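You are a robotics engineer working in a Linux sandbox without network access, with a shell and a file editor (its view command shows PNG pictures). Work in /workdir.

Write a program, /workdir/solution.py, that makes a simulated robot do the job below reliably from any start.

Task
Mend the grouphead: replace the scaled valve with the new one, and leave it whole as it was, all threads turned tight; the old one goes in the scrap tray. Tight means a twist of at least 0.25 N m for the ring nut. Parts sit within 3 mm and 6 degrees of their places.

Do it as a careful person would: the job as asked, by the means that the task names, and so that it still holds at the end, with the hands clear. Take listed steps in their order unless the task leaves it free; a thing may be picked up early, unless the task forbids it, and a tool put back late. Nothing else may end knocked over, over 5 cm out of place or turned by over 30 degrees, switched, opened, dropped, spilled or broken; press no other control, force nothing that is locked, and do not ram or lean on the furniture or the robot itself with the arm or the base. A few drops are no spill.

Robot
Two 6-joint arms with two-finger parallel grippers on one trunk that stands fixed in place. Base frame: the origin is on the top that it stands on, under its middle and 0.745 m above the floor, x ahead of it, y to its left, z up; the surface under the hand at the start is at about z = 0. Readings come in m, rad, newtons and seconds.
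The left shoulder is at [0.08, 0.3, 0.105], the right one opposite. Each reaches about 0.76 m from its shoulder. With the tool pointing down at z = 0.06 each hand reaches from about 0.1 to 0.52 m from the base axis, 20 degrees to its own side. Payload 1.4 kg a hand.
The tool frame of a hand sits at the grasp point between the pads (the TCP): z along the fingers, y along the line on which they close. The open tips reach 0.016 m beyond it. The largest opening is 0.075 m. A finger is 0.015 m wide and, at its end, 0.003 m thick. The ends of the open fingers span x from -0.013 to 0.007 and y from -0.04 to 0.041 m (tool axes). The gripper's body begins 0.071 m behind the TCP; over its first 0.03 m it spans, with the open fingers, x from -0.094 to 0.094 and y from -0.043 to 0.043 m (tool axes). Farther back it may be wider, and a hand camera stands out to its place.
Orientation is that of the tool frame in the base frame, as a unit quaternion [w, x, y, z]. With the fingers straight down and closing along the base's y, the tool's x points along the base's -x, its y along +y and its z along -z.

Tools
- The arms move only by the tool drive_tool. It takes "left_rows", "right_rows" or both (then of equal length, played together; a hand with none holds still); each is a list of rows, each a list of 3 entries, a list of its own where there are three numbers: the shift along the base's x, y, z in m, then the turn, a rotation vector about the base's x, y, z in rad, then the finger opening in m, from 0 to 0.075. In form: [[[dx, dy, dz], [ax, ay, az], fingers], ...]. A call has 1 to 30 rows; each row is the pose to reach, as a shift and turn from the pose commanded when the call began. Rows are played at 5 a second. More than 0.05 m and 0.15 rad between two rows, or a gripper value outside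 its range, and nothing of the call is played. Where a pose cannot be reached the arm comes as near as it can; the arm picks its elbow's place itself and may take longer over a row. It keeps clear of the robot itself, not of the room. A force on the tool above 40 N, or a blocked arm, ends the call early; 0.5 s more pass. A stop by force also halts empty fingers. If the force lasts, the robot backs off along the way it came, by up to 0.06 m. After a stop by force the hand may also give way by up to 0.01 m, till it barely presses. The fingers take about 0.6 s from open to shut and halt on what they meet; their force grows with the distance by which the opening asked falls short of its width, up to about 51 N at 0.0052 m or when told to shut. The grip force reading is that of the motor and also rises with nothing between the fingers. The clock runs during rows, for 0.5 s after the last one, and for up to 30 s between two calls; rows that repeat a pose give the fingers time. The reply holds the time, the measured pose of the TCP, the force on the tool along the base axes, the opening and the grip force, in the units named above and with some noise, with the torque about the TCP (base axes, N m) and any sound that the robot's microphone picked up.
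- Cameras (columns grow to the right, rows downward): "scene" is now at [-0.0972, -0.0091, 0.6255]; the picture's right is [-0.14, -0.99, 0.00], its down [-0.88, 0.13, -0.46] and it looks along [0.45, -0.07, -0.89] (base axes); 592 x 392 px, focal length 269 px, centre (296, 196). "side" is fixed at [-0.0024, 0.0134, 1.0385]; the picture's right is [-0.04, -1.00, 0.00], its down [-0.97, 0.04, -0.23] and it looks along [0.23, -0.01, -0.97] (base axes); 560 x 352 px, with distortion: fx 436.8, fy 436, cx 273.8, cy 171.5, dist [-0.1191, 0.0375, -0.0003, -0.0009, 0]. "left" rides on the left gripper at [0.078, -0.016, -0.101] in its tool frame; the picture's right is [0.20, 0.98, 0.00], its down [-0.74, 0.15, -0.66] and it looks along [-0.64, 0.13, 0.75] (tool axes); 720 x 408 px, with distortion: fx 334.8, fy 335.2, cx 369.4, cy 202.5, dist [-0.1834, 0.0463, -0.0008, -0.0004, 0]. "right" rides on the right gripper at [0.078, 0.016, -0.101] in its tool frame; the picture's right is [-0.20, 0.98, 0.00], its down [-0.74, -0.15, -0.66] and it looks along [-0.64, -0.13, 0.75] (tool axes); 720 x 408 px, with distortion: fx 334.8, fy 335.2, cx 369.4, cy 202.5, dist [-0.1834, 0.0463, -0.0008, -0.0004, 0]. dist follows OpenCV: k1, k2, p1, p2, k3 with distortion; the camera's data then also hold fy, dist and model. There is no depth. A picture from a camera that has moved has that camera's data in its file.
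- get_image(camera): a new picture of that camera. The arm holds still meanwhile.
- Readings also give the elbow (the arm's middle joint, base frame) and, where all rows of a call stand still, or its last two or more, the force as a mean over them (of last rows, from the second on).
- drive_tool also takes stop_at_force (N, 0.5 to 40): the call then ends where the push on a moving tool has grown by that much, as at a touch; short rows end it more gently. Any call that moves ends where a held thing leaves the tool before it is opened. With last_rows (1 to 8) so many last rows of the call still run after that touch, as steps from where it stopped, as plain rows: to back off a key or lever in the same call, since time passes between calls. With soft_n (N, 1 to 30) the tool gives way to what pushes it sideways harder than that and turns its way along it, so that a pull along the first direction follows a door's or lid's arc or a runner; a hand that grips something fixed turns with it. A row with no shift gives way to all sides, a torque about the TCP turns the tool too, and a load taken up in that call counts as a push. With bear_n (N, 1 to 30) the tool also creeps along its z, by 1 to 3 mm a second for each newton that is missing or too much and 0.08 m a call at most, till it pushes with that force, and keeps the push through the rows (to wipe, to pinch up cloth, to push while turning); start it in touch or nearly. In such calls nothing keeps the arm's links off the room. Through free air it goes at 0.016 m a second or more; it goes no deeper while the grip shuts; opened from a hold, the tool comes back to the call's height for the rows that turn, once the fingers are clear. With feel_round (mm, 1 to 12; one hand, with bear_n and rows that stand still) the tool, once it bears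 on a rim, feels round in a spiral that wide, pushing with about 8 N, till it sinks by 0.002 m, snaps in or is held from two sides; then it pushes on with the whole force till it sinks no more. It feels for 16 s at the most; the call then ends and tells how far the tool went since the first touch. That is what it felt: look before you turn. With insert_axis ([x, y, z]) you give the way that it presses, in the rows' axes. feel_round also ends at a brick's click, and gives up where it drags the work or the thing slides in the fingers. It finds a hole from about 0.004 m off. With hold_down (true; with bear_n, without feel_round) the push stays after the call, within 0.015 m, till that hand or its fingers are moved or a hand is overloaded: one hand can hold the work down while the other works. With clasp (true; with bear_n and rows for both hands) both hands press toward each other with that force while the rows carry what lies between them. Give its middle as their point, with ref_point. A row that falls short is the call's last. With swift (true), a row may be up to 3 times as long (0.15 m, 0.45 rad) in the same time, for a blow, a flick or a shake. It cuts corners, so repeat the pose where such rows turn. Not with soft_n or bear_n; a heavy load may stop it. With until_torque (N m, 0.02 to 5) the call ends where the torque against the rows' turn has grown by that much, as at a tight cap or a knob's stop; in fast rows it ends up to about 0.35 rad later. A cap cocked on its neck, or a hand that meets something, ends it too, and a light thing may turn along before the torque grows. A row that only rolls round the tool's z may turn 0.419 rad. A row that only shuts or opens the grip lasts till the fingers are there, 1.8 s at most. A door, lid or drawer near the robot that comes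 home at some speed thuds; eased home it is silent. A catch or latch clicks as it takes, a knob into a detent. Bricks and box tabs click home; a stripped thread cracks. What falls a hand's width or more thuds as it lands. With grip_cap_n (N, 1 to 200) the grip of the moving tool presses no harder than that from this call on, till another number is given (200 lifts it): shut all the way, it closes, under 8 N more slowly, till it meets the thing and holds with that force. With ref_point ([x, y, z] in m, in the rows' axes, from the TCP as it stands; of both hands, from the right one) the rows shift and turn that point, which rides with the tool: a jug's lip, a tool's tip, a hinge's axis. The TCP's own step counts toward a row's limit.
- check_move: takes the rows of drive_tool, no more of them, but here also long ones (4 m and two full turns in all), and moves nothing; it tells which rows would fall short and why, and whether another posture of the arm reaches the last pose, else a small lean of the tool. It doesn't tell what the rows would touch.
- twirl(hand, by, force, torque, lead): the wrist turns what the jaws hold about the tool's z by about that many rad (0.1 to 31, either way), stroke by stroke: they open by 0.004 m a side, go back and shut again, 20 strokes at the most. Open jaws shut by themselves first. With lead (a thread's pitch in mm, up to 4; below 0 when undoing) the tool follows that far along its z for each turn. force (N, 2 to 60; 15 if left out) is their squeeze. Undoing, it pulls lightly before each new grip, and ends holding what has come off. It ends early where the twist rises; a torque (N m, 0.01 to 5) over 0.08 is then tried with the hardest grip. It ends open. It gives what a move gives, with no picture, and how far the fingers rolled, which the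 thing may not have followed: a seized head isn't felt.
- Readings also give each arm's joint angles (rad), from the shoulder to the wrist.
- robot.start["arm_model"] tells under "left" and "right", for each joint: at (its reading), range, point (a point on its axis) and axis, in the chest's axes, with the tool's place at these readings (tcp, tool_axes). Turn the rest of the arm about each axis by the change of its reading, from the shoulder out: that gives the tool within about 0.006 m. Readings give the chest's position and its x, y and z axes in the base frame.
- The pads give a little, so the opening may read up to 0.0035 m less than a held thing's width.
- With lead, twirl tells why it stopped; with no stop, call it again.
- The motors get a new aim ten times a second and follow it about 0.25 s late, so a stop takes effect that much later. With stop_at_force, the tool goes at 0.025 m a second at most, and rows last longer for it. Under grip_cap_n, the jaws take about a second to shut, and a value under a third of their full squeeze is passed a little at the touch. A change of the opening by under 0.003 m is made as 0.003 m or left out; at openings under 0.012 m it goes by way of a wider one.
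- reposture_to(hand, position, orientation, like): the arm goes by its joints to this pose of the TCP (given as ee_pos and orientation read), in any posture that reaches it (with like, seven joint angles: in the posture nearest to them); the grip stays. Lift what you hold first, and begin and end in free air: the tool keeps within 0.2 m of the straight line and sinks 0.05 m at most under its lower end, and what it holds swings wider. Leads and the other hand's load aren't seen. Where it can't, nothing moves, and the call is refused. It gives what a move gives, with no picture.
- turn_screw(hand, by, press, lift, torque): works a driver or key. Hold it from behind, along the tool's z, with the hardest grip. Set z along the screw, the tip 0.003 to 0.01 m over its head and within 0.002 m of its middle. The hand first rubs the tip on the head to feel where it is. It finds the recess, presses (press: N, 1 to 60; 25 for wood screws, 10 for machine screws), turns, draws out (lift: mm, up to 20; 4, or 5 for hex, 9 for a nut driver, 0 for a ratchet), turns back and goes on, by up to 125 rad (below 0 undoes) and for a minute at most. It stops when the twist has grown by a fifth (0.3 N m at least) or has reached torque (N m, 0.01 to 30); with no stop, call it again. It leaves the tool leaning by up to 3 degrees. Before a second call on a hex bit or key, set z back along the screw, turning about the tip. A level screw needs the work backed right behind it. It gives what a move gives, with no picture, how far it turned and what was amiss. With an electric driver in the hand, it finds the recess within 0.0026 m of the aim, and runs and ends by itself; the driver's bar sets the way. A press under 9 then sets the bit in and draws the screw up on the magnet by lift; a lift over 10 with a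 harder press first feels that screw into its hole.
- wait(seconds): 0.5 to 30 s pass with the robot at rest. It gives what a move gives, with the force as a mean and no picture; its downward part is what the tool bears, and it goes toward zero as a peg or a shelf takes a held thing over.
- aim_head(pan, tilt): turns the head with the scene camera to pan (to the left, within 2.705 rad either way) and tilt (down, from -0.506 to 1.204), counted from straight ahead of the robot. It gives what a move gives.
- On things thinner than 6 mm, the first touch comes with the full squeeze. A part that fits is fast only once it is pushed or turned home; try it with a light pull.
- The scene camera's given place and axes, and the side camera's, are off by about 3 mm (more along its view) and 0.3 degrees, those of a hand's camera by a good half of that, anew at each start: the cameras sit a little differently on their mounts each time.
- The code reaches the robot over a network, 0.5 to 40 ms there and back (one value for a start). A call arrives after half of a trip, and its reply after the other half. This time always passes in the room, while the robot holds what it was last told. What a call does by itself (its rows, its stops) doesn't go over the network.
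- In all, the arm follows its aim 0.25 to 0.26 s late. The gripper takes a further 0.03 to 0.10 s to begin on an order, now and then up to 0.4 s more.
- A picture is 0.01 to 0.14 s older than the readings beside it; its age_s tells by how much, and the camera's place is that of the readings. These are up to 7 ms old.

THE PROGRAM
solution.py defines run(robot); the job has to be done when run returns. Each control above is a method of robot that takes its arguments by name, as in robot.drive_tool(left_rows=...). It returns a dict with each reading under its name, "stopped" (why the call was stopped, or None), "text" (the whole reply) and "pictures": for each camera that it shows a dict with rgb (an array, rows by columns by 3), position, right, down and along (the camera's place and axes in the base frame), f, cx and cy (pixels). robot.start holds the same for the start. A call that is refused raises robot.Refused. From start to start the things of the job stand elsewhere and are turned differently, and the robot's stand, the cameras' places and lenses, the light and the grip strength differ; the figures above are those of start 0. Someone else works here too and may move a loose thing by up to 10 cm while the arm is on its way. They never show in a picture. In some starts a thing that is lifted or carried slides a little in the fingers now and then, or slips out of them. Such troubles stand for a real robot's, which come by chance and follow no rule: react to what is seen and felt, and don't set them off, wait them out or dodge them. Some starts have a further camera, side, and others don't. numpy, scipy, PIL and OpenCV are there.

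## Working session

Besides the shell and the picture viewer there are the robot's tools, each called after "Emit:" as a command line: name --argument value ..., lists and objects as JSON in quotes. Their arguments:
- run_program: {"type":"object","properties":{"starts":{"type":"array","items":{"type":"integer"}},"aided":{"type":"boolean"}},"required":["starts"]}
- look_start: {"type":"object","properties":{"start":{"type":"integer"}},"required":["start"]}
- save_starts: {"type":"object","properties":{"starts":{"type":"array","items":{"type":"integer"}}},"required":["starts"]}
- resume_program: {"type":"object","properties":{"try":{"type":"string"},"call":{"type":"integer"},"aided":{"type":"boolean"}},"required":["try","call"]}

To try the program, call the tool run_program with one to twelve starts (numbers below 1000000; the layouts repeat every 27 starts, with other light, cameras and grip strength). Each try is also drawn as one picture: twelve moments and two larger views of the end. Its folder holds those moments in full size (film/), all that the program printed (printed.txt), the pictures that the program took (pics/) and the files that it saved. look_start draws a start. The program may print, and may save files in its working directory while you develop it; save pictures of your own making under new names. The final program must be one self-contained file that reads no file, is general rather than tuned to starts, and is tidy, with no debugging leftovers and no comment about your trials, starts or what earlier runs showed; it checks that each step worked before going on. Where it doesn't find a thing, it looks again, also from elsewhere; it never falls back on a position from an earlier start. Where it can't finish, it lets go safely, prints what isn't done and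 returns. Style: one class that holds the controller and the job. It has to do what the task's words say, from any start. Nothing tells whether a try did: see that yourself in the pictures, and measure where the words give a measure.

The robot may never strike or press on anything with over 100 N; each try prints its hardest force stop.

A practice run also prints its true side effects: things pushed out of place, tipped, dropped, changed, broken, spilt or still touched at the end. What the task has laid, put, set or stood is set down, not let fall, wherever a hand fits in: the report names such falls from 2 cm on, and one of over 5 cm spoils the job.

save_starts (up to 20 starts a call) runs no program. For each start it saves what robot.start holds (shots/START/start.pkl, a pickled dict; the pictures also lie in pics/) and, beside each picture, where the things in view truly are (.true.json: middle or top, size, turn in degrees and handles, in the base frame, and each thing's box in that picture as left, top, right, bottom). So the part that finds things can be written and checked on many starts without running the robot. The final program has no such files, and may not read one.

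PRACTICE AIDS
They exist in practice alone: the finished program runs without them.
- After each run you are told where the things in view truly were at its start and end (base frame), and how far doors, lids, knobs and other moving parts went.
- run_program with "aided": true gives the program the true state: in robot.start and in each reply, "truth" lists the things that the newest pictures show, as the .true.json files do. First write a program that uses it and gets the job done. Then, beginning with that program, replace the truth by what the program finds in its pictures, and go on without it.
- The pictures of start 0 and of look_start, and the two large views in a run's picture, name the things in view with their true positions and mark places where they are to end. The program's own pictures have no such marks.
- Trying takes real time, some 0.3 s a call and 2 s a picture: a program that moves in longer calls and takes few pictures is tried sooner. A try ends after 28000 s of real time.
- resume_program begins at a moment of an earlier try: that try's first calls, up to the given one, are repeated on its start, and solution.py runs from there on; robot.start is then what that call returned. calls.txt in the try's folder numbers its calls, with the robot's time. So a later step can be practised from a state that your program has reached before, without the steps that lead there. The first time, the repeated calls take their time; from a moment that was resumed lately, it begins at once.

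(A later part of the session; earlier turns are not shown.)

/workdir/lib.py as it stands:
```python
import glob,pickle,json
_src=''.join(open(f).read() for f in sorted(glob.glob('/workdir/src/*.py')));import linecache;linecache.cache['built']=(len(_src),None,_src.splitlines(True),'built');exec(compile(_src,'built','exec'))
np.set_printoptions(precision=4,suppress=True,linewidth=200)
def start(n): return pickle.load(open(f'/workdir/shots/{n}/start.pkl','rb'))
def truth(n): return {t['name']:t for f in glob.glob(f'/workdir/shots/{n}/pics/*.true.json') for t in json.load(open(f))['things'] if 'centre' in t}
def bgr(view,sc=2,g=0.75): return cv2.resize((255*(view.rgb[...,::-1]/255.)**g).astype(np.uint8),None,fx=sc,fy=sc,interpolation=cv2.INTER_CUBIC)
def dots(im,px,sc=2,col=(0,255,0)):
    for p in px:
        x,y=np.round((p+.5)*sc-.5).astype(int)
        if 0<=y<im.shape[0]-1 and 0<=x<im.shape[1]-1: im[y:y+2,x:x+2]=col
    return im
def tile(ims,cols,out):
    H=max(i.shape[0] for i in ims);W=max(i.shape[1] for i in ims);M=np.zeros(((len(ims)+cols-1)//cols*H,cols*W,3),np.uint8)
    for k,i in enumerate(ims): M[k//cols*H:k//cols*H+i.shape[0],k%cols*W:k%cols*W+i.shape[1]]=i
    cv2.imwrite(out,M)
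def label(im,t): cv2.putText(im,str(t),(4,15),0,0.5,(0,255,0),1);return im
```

View /workdir/runs/032_start187/film.png

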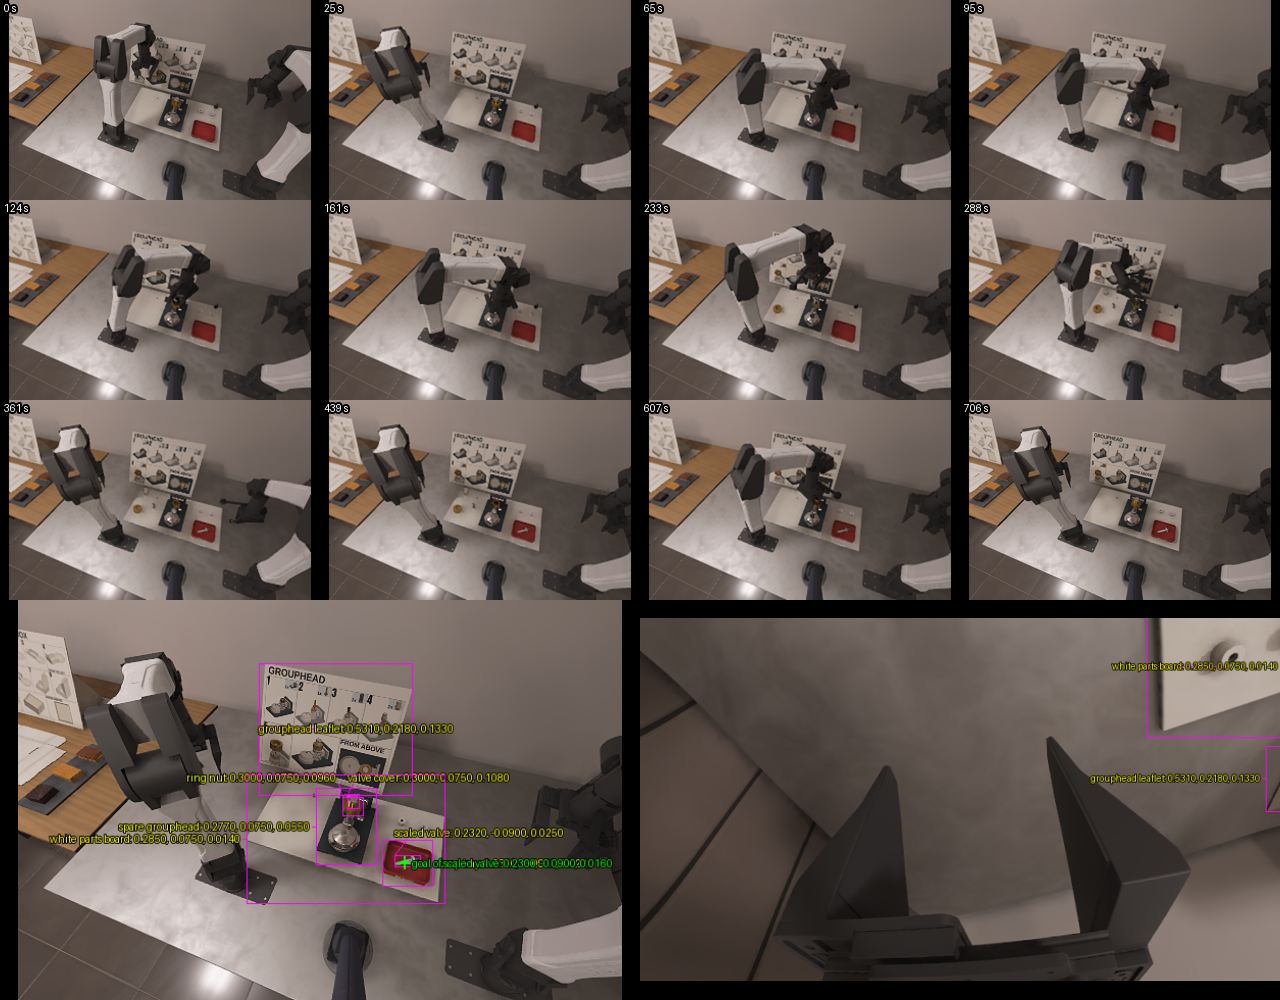

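View /workdir/runs/032_start186/film.png

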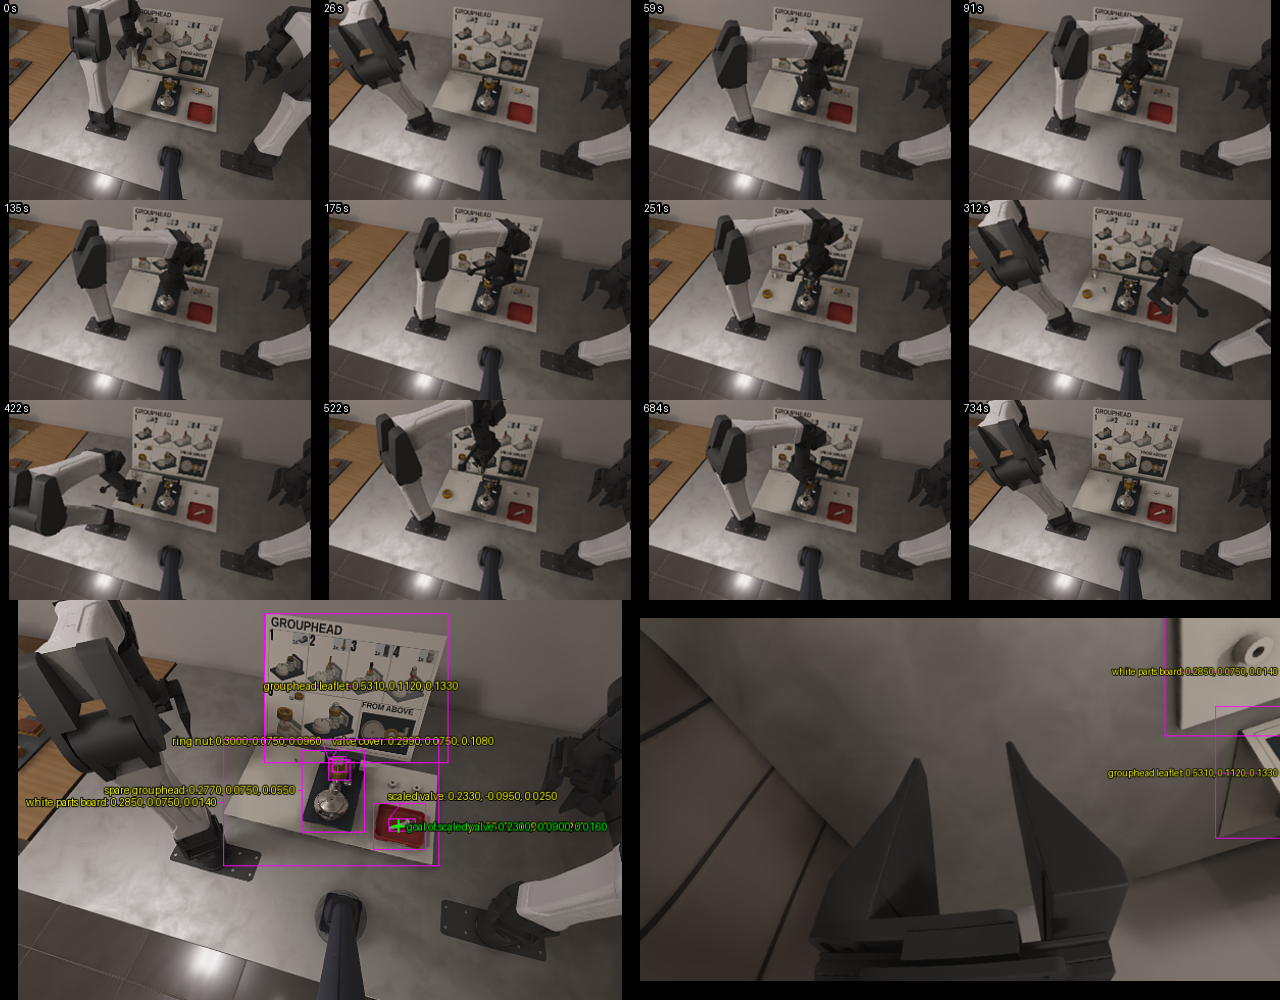

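```bash
cd /workdir; ls runs/032_start187/pics/*.png | xargs -n1 basename | tr '\n' ' '; echo; sed -n 1,5p runs/032_start187/calls.txt; ls runs/032_start182/pics/*.png | xargs -n1 basename | tr '\n' ' '
```

```text
000_left.png 000_right.png 000_scene.png 000_side.png 006_left.png 009_left.png 013_right.png 015_right.png 018_scene.png 019_scene.png 021_right.png 024_right.png 030_left.png 034_left.png 046_left.png 061_left.png 073_left.png 085_left.png 095_left.png 110_left.png 122_left.png 133_left.png 143_left.png 152_left.png 161_left.png 171_left.png 182_left.png 198_right.png 200_right.png 203_right.png 213_right.png 223_right.png 226_scene.png 228_right.png 230_right.png 232_right.png 243_right.png 245_right.png 267_right.png 271_left.png 273_left.png 276_left.png 287_left.png 289_left.png 304_left.png 307_left.png 316_left.png 317_left.png 330_left.png 334_left.png 345_left.png 347_left.png 364_left.png 366_left.png 369_left.png 379_left.png 388_left.png 398_left.png 407_left.png 418_left.png 425_left.png 
1 2.9 s reposture_to
2 4.5 s drive_tool
3 5.2 s reposture_to
4 7.9 s drive_tool
5 7.9 s get_image
000_left.png 000_right.png 000_scene.png 000_side.png 006_left.png 009_left.png 013_right.png 015_right.png 018_scene.png 019_scene.png 021_right.png 024_right.png 030_left.png 034_left.png 051_left.png 063_left.png 075_left.png 087_left.png 098_left.png 113_left.png 129_left.png 140_left.png 150_left.png 162_left.png 164_left.png 167_left.png 176_left.png 186_left.png 195_left.png 205_right.png 215_right.png 224_right.png 226_right.png 230_right.png 239_right.png 245_right.png 271_right.png 274_right.png 284_right.png 293_right.png 297_right.png 310_right.png 313_left.png 323_left.png 325_left.png 340_left.png 344_left.png 354_left.png 355_left.png 372_left.png 374_left.png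 383_left.png 385_left.png 401_left.png 403_left.png 406_left.png 415_left.png 424_left.png 434_left.png 444_left.png 453_left.png 461_left.png 
```

```bash
cd /workdir; python - <<'E'
from lib import *
ims=[]
for n in ('024_right','203_right','213_right','223_right','228_right','232_right'):
    im=cv2.imread(f'runs/032_start187/pics/{n}.png');ims.append(label((255*(im/255.)**0.7).astype(np.uint8),n))
tile(ims,2,'v1.png')
E
```

```text
(no output)
```

View /workdir/v1.png

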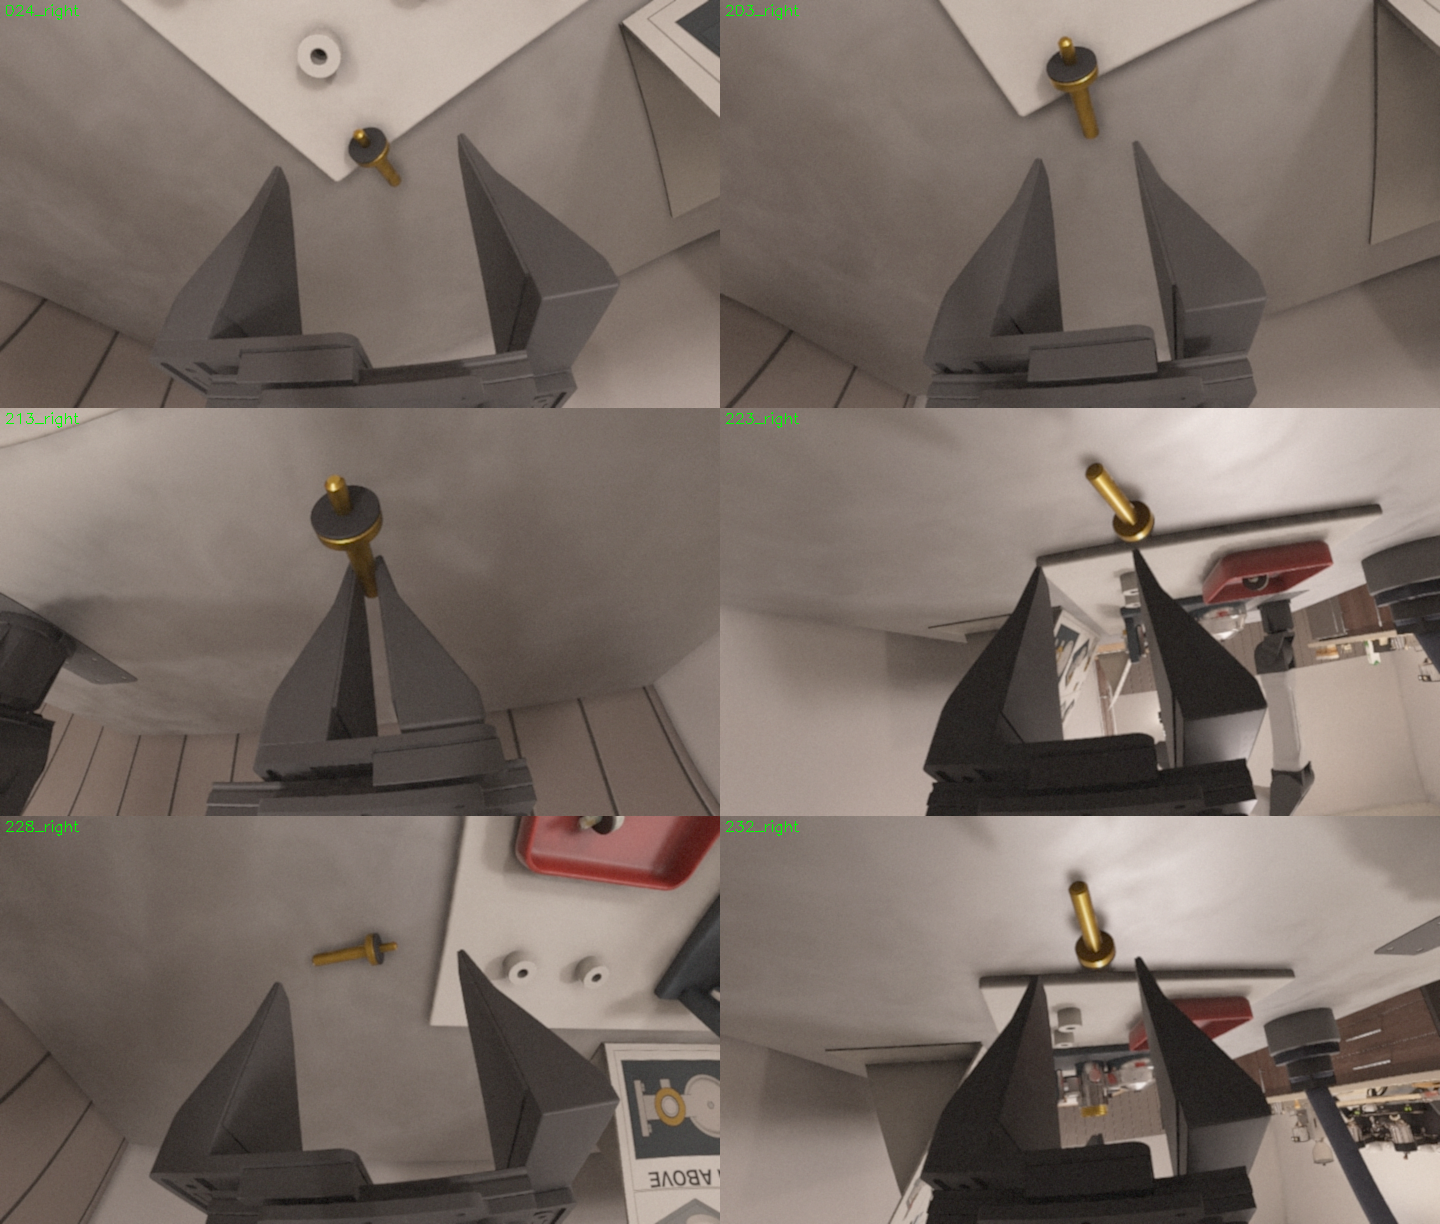

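Emit:
run_program --starts '[189,190,191,5027,18404,77123,130511,264098,409337,612845,808016,991270]'

```text
start 189: the program ran to its end; ended at 607 s after 345 calls; force stops 0; side effects: none; picture: runs/033_start189/film.png
truly, at the start (base frame, m): new valve middle [0.301, -0.079, 0.043], turned -7.0 degrees; valve cover middle [0.3, 0.125, 0.108], turned -90.0 degrees; ring nut middle [0.3, 0.125, 0.096], turned -90.0 degrees; scrap tray top [0.23, -0.04, 0.016], turned 90.0 degrees; grouphead leaflet middle [0.532, 0.165, 0.133], turned -90.0 degrees; spare grouphead middle [0.278, 0.125, 0.055], turned -90.0 degrees; white parts board middle [0.285, 0.125, 0.014], turned -90.0 degrees; scrap tray middle [0.23, -0.04, 0.023], turned -90.0 degrees
truly, at the end (base frame, m): new valve middle [0.299, 0.125, 0.091], turned 6.0 degrees; valve cover middle [0.3, 0.125, 0.108], turned -84.0 degrees; ring nut middle [0.3, 0.125, 0.096], turned 64.0 degrees; scaled valve middle [0.23, -0.038, 0.025], turned 37.0 degrees; scrap tray top [0.23, -0.04, 0.016], turned 90.0 degrees; scrap tray middle [0.23, -0.04, 0.023], turned -90.0 degrees; spare grouphead middle [0.277, 0.125, 0.055], turned -90.0 degrees; white parts board middle [0.285, 0.125, 0.014], turned -90.0 degrees; grouphead leaflet middle [0.532, 0.165, 0.133], turned -90.0 degrees
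The grouphead is mended.

start 190: the program ran to its end; ended at 605 s after 359 calls; force stops 0; side effects: none; picture: runs/033_start190/film.png
truly, at the start (base frame, m): new valve middle [0.4, -0.05, 0.043], turned -139.0 degrees; valve cover middle [0.35, 0.175, 0.108], turned -90.0 degrees; ring nut middle [0.35, 0.175, 0.096], turned -90.0 degrees; scrap tray top [0.28, 0.01, 0.016], turned 90.0 degrees; spare grouphead middle [0.328, 0.175, 0.055], turned -90.0 degrees; white parts board middle [0.335, 0.175, 0.014], turned -90.0 degrees; grouphead leaflet middle [0.623, 0.316, 0.133], turned -90.0 degrees; scrap tray middle [0.28, 0.01, 0.023], turned -90.0 degrees
truly, at the end (base frame, m): new valve middle [0.35, 0.176, 0.091], turned -119.0 degrees; valve cover middle [0.35, 0.175, 0.108], turned -91.0 degrees; ring nut middle [0.35, 0.175, 0.096], turned 76.0 degrees; scaled valve middle [0.28, 0.007, 0.025], turned 51.0 degrees; scrap tray top [0.28, 0.01, 0.016], turned 90.0 degrees; spare grouphead middle [0.328, 0.175, 0.055], turned -90.0 degrees; white parts board middle [0.335, 0.175, 0.014], turned -90.0 degrees; scrap tray middle [0.28, 0.01, 0.023], turned -90.0 degrees; grouphead leaflet middle [0.623, 0.316, 0.133], turned -90.0 degrees
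The grouphead is mended.

start 191: the program ran to its end; ended at 707 s after 405 calls; force stops 0; side effects: none; picture: runs/033_start191/film.png
truly, at the start (base frame, m): new valve middle [0.41, -0.05, 0.017], turned -146.0 degrees; valve cover middle [0.3, 0.125, 0.108], turned -90.0 degrees; ring nut middle [0.3, 0.125, 0.096], turned -90.0 degrees; scrap tray top [0.256, -0.009, 0.016], turned 88.0 degrees; grouphead leaflet middle [0.544, 0.22, 0.133], turned -85.0 degrees; spare grouphead middle [0.278, 0.125, 0.055], turned -90.0 degrees; white parts board middle [0.285, 0.125, 0.014], turned -90.0 degrees; scrap tray middle [0.256, -0.009, 0.023], turned -92.0 degrees
truly, at the end (base frame, m): new valve middle [0.301, 0.125, 0.091], turned -64.0 degrees; valve cover middle [0.3, 0.125, 0.108], turned -92.0 degrees; ring nut middle [0.3, 0.125, 0.096], turned 35.0 degrees; scaled valve middle [0.261, -0.01, 0.025], turned -110.0 degrees; scrap tray top [0.256, -0.009, 0.016], turned 88.0 degrees; spare grouphead middle [0.277, 0.125, 0.055], turned -90.0 degrees; white parts board middle [0.285, 0.125, 0.014], turned -90.0 degrees; grouphead leaflet middle [0.544, 0.22, 0.133], turned -85.0 degrees; scrap tray middle [0.256, -0.009, 0.023], turned -92.0 degrees
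The grouphead is mended.

start 5027: the program ran to its end; ended at 676 s after 387 calls; force stops 0; side effects: none; picture: runs/033_start5027/film.png
truly, at the start (base frame, m): new valve middle [0.438, -0.079, 0.009], turned 60.0 degrees; valve cover middle [0.3, 0.075, 0.108], turned -90.0 degrees; ring nut middle [0.3, 0.075, 0.096], turned -90.0 degrees; scrap tray top [0.23, -0.09, 0.016], turned 90.0 degrees; grouphead leaflet middle [0.553, 0.143, 0.133], turned -87.0 degrees; spare grouphead middle [0.278, 0.075, 0.055], turned -90.0 degrees; white parts board middle [0.285, 0.075, 0.014], turned -90.0 degrees; scrap tray middle [0.23, -0.09, 0.023], turned -90.0 degrees
truly, at the end (base frame, m): new valve middle [0.3, 0.075, 0.091], turned 20.0 degrees; valve cover middle [0.3, 0.075, 0.108], turned -89.0 degrees; ring nut middle [0.3, 0.075, 0.096], turned 35.0 degrees; scaled valve middle [0.231, -0.096, 0.025], turned 36.0 degrees; scrap tray top [0.23, -0.09, 0.016], turned 90.0 degrees; scrap tray middle [0.23, -0.09, 0.023], turned -90.0 degrees; spare grouphead middle [0.277, 0.075, 0.055], turned -90.0 degrees; white parts board middle [0.285, 0.075, 0.014], turned -90.0 degrees; grouphead leaflet middle [0.553, 0.143, 0.133], turned -87.0 degrees
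The grouphead is mended.

start 18404: the program ran to its end; ended at 733 s after 410 calls; force stops 0; side effects: none; picture: runs/033_start18404/film.png
truly, at the start (base frame, m): new valve middle [0.441, -0.09, 0.043], turned -89.0 degrees; valve cover middle [0.35, 0.125, 0.108], turned -90.0 degrees; ring nut middle [0.35, 0.125, 0.096], turned -90.0 degrees; scrap tray top [0.311, -0.059, 0.016], turned 110.0 degrees; spare grouphead middle [0.328, 0.125, 0.055], turned -90.0 degrees; grouphead leaflet middle [0.594, 0.212, 0.133], turned -93.0 degrees; white parts board middle [0.335, 0.125, 0.014], turned -90.0 degrees; scrap tray middle [0.311, -0.059, 0.023], turned -70.0 degrees
truly, at the end (base frame, m): new valve middle [0.35, 0.124, 0.091], turned -69.0 degrees; valve cover middle [0.35, 0.125, 0.108], turned -66.0 degrees; ring nut middle [0.35, 0.125, 0.096], turned 80.0 degrees; scaled valve middle [0.304, -0.061, 0.025], turned -3.0 degrees; scrap tray top [0.311, -0.059, 0.016], turned 110.0 degrees; scrap tray middle [0.311, -0.059, 0.023], turned -70.0 degrees; spare grouphead middle [0.328, 0.125, 0.055], turned -90.0 degrees; white parts board middle [0.335, 0.125, 0.014], turned -90.0 degrees; grouphead leaflet middle [0.594, 0.212, 0.133], turned -93.0 degrees
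Mishap: the valve cover slipped out of the fingers
Mishap: the valve cover does not go down
The grouphead is mended.

start 77123: the program ran to its end; ended at 632 s after 362 calls; force stops 0; side effects: none; picture: runs/033_start77123/film.png
truly, at the start (base frame, m): new valve middle [0.381, -0.152, 0.043], turned -60.0 degrees; valve cover middle [0.3, 0.075, 0.108], turned -90.0 degrees; ring nut middle [0.3, 0.075, 0.096], turned -90.0 degrees; scrap tray top [0.25, -0.091, 0.016], turned 69.0 degrees; grouphead leaflet middle [0.544, 0.243, 0.133], turned -93.0 degrees; spare grouphead middle [0.278, 0.075, 0.055], turned -90.0 degrees; white parts board middle [0.285, 0.075, 0.014], turned -90.0 degrees; scrap tray middle [0.25, -0.091, 0.023], turned -111.0 degrees
truly, at the end (base frame, m): new valve middle [0.3, 0.074, 0.091], turned -23.0 degrees; valve cover middle [0.299, 0.075, 0.108], turned -90.0 degrees; ring nut middle [0.3, 0.075, 0.096], turned 87.0 degrees; scaled valve middle [0.248, -0.092, 0.025], turned 69.0 degrees; scrap tray top [0.25, -0.091, 0.016], turned 69.0 degrees; scrap tray middle [0.25, -0.091, 0.023], turned -111.0 degrees; grouphead leaflet middle [0.544, 0.243, 0.133], turned -93.0 degrees; spare grouphead middle [0.277, 0.075, 0.055], turned -90.0 degrees; white parts board middle [0.285, 0.075, 0.014], turned -90.0 degrees
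The grouphead is mended.

start 130511: the program ran to its end; ended at 663 s after 399 calls; force stops 0; side effects: none; picture: runs/033_start130511/film.png
truly, at the start (base frame, m): new valve middle [0.38, -0.209, 0.043], turned -97.0 degrees; valve cover middle [0.35, 0.025, 0.108], turned -90.0 degrees; ring nut middle [0.35, 0.025, 0.096], turned -90.0 degrees; scrap tray top [0.328, -0.117, 0.016], turned -76.0 degrees; scrap tray middle [0.328, -0.117, 0.023], turned 104.0 degrees; spare grouphead middle [0.328, 0.025, 0.055], turned -90.0 degrees; white parts board middle [0.335, 0.025, 0.014], turned -90.0 degrees; grouphead leaflet middle [0.608, 0.036, 0.133], turned -88.0 degrees
truly, at the end (base frame, m): new valve middle [0.35, 0.025, 0.091], turned -68.0 degrees; valve cover middle [0.35, 0.025, 0.108], turned -83.0 degrees; ring nut middle [0.35, 0.025, 0.096], turned -146.0 degrees; scaled valve middle [0.336, -0.114, 0.025], turned 113.0 degrees; scrap tray top [0.328, -0.117, 0.016], turned -76.0 degrees; scrap tray middle [0.328, -0.117, 0.023], turned 104.0 degrees; spare grouphead middle [0.327, 0.025, 0.055], turned -90.0 degrees; white parts board middle [0.335, 0.025, 0.014], turned -90.0 degrees
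The grouphead is mended.

start 264098: the program ran to its end; ended at 639 s after 359 calls; force stops 0; side effects: none; picture: runs/033_start264098/film.png
truly, at the start (base frame, m): new valve middle [0.381, -0.152, 0.043], turned -60.0 degrees; valve cover middle [0.3, 0.075, 0.108], turned -90.0 degrees; ring nut middle [0.3, 0.075, 0.096], turned -90.0 degrees; scrap tray top [0.25, -0.091, 0.016], turned 69.0 degrees; grouphead leaflet middle [0.544, 0.243, 0.133], turned -93.0 degrees; spare grouphead middle [0.278, 0.075, 0.055], turned -90.0 degrees; white parts board middle [0.285, 0.075, 0.014], turned -90.0 degrees; scrap tray middle [0.25, -0.091, 0.023], turned -111.0 degrees
truly, at the end (base frame, m): new valve middle [0.3, 0.075, 0.091], turned -33.0 degrees; valve cover middle [0.3, 0.075, 0.108], turned -91.0 degrees; ring nut middle [0.3, 0.075, 0.096], turned 84.0 degrees; scaled valve middle [0.248, -0.094, 0.025], turned 68.0 degrees; scrap tray top [0.25, -0.091, 0.016], turned 69.0 degrees; scrap tray middle [0.25, -0.091, 0.023], turned -111.0 degrees; grouphead leaflet middle [0.544, 0.243, 0.133], turned -93.0 degrees; spare grouphead middle [0.277, 0.075, 0.055], turned -90.0 degrees; white parts board middle [0.285, 0.075, 0.014], turned -90.0 degrees
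The grouphead is mended.

start 409337: the program ran to its end; ended at 646 s after 370 calls; force stops 0; side effects: none; picture: runs/033_start409337/film.png
truly, at the start (base frame, m): new valve middle [0.441, -0.09, 0.043], turned -89.0 degrees; valve cover middle [0.35, 0.125, 0.108], turned -90.0 degrees; ring nut middle [0.35, 0.125, 0.096], turned -90.0 degrees; scrap tray top [0.311, -0.059, 0.016], turned 110.0 degrees; spare grouphead middle [0.328, 0.125, 0.055], turned -90.0 degrees; grouphead leaflet middle [0.594, 0.212, 0.133], turned -93.0 degrees; white parts board middle [0.335, 0.125, 0.014], turned -90.0 degrees; scrap tray middle [0.311, -0.059, 0.023], turned -70.0 degrees
truly, at the end (base frame, m): new valve middle [0.349, 0.125, 0.091], turned -72.0 degrees; valve cover middle [0.349, 0.125, 0.108], turned -90.0 degrees; ring nut middle [0.35, 0.125, 0.096], turned 87.0 degrees; scaled valve middle [0.308, -0.066, 0.025], turned 44.0 degrees; scrap tray top [0.311, -0.059, 0.016], turned 110.0 degrees; scrap tray middle [0.311, -0.059, 0.023], turned -70.0 degrees; spare grouphead middle [0.327, 0.125, 0.055], turned -90.0 degrees; white parts board middle [0.335, 0.125, 0.014], turned -90.0 degrees; grouphead leaflet middle [0.594, 0.212, 0.133], turned -93.0 degrees
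The grouphead is mended.

start 612845: the program ran to its end; ended at 673 s after 377 calls; force stops 0; side effects: none; picture: runs/033_start612845/film.png
truly, at the start (base frame, m): new valve middle [0.251, -0.321, 0.009], turned -28.0 degrees; valve cover middle [0.3, 0.025, 0.108], turned -90.0 degrees; ring nut middle [0.3, 0.025, 0.096], turned -90.0 degrees; scrap tray top [0.247, -0.131, 0.016], turned 72.0 degrees; scrap tray middle [0.247, -0.131, 0.023], turned -108.0 degrees; grouphead leaflet middle [0.55, 0.096, 0.133], turned -94.0 degrees; spare grouphead middle [0.278, 0.025, 0.055], turned -90.0 degrees; white parts board middle [0.285, 0.025, 0.014], turned -90.0 degrees
truly, at the end (base frame, m): new valve middle [0.3, 0.025, 0.091], turned 162.0 degrees; valve cover middle [0.299, 0.025, 0.108], turned -86.0 degrees; ring nut middle [0.3, 0.025, 0.096], turned 56.0 degrees; scaled valve middle [0.241, -0.129, 0.025], turned 68.0 degrees; scrap tray top [0.247, -0.131, 0.016], turned 72.0 degrees; scrap tray middle [0.247, -0.131, 0.023], turned -108.0 degrees; spare grouphead middle [0.277, 0.025, 0.055], turned -90.0 degrees; white parts board middle [0.285, 0.025, 0.014], turned -90.0 degrees
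The grouphead is mended.

start 808016: the program ran to its end; ended at 669 s after 383 calls; force stops 0; side effects: none; picture: runs/033_start808016/film.png
truly, at the start (base frame, m): new valve middle [0.324, -0.069, 0.043], turned 178.0 degrees; valve cover middle [0.3, 0.075, 0.108], turned -90.0 degrees; ring nut middle [0.3, 0.075, 0.096], turned -90.0 degrees; scrap tray top [0.23, -0.09, 0.016], turned 90.0 degrees; grouphead leaflet middle [0.563, 0.121, 0.133], turned -90.0 degrees; spare grouphead middle [0.278, 0.075, 0.055], turned -90.0 degrees; white parts board middle [0.285, 0.075, 0.014], turned -90.0 degrees; scrap tray middle [0.23, -0.09, 0.023], turned -90.0 degrees
truly, at the end (base frame, m): new valve middle [0.3, 0.076, 0.091], turned -170.0 degrees; valve cover middle [0.3, 0.076, 0.108], turned -91.0 degrees; ring nut middle [0.3, 0.075, 0.096], turned 103.0 degrees; scaled valve middle [0.229, -0.094, 0.025], turned 37.0 degrees; scrap tray top [0.23, -0.09, 0.016], turned 90.0 degrees; scrap tray middle [0.23, -0.09, 0.023], turned -90.0 degrees; spare grouphead middle [0.278, 0.075, 0.055], turned -90.0 degrees; white parts board middle [0.285, 0.075, 0.014], turned -90.0 degrees
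Mishap: the ring nut slipped out of the fingers
The grouphead is mended.

start 991270: the program ran to its end; ended at 634 s after 380 calls; force stops 0; side effects: none; picture: runs/033_start991270/film.png
truly, at the start (base frame, m): new valve middle [0.388, -0.091, 0.043], turned 153.0 degrees; valve cover middle [0.3, 0.075, 0.108], turned -90.0 degrees; ring nut middle [0.3, 0.075, 0.096], turned -90.0 degrees; scrap tray top [0.23, -0.09, 0.016], turned 90.0 degrees; grouphead leaflet middle [0.548, 0.196, 0.133], turned -84.0 degrees; spare grouphead middle [0.278, 0.075, 0.055], turned -90.0 degrees; white parts board middle [0.285, 0.075, 0.014], turned -90.0 degrees; scrap tray middle [0.23, -0.09, 0.023], turned -90.0 degrees
truly, at the end (base frame, m): new valve middle [0.299, 0.075, 0.091], turned 178.0 degrees; valve cover middle [0.3, 0.075, 0.108], turned -89.0 degrees; ring nut middle [0.3, 0.075, 0.096], turned 36.0 degrees; scaled valve middle [0.233, -0.093, 0.025], turned -138.0 degrees; scrap tray top [0.23, -0.09, 0.016], turned 90.0 degrees; scrap tray middle [0.23, -0.09, 0.023], turned -90.0 degrees; spare grouphead middle [0.277, 0.075, 0.055], turned -90.0 degrees; white parts board middle [0.285, 0.075, 0.014], turned -90.0 degrees; grouphead leaflet middle [0.548, 0.196, 0.133], turned -84.0 degrees
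The grouphead is mended.
```

```bash
cd /workdir; for d in runs/03[123]_start*; do cmp -s $d/solution.py solution.py || echo "differs $d"; done; cat runs/03[123]_start*/printed.txt | sort | uniq -c; grep -l "does not go down" runs/03[123]_start*/printed.txt | wc -l; python - <<'E'
from lib import *
ims=[]
for d in sorted(glob.glob('runs/03[123]_start*')):
    im=cv2.imread(d+'/film.png')[400:600,960:1280]
    ims.append(label(cv2.resize((255*(im[40:170,70:270]/255.)**0.7).astype(np.uint8),None,fx=1.5,fy=1.5,interpolation=cv2.INTER_CUBIC),d.split('start')[1]))
tile(ims,6,'v1.png')
E
```

```text
      1 Mishap: the new valve does not go down
      1 Mishap: the new valve is no longer where it was
      1 Mishap: the new valve slipped out of the fingers
      1 Mishap: the ring nut slipped out of the fingers
      6 Mishap: the valve cover does not go down
      2 Mishap: the valve cover slipped out of the fingers
     36 The grouphead is mended.
7
```

View /workdir/v1.png

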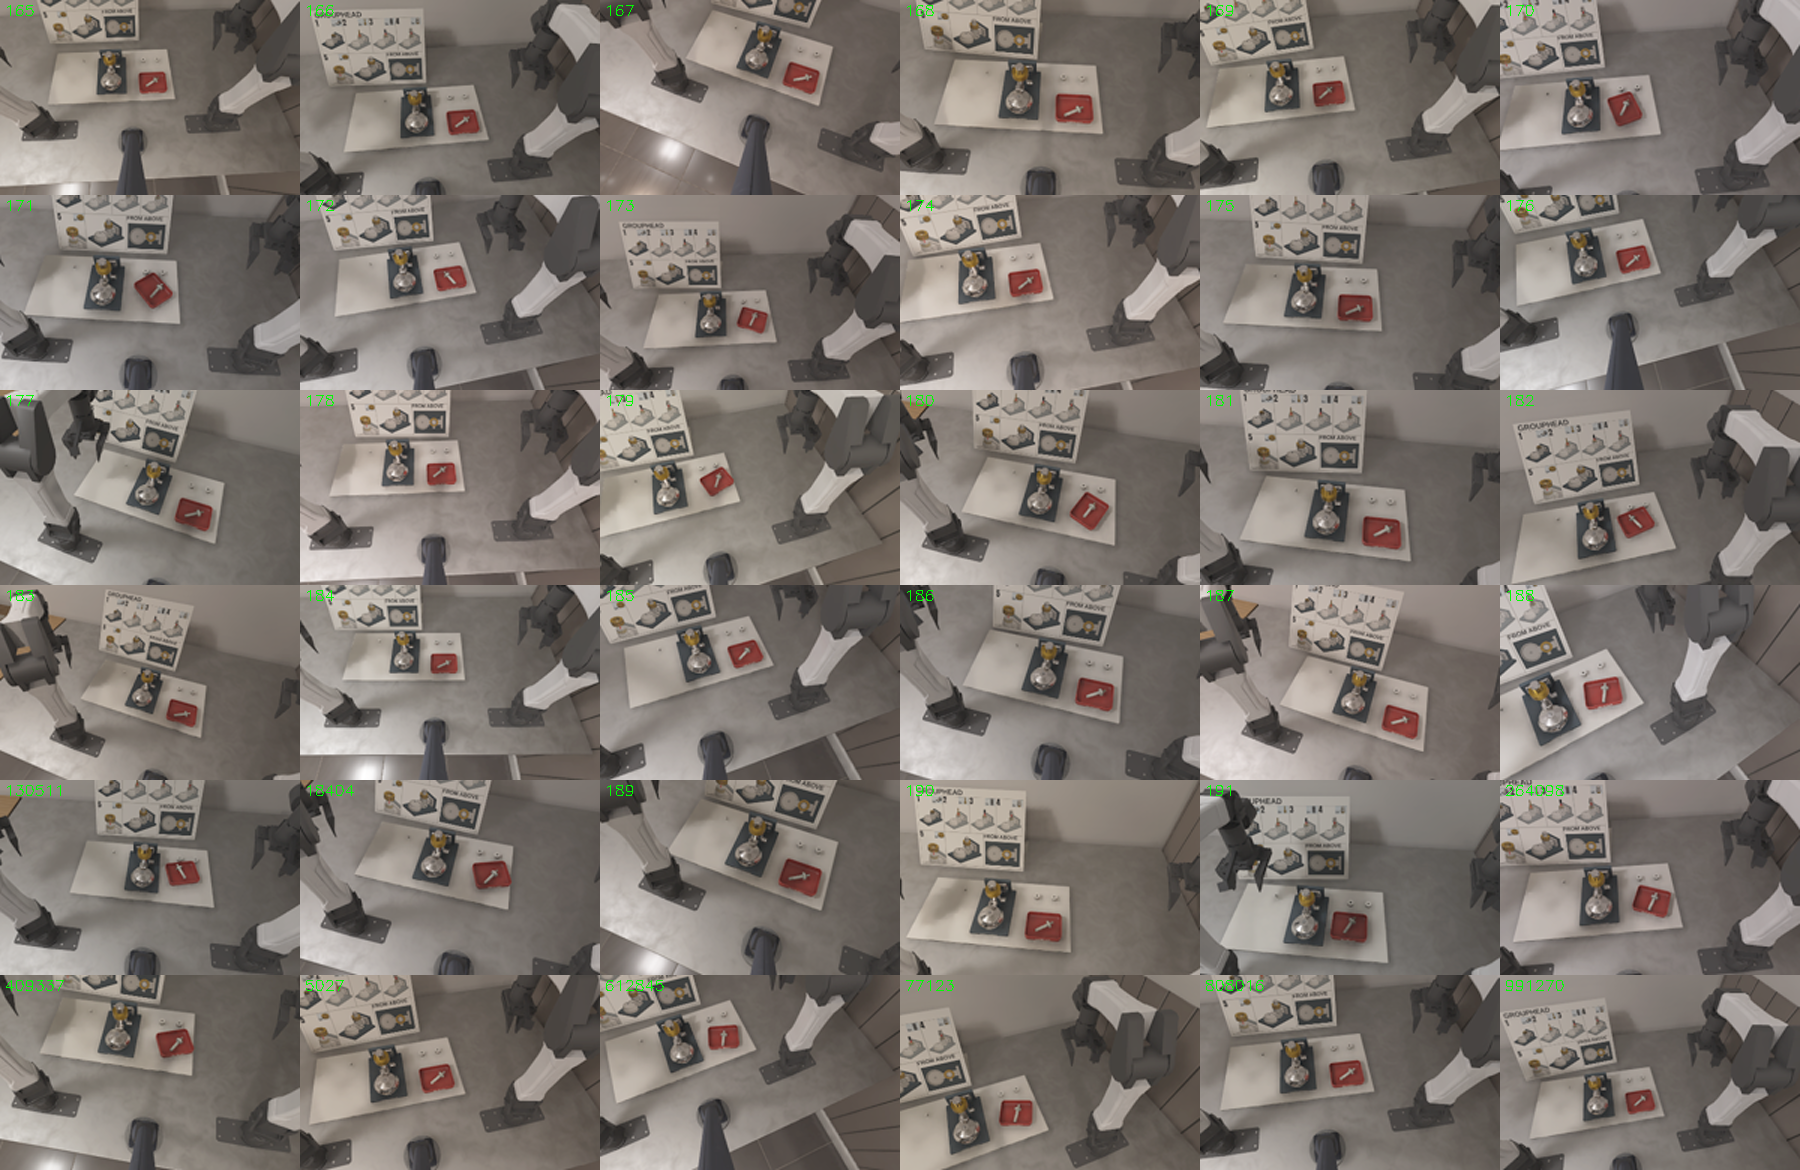

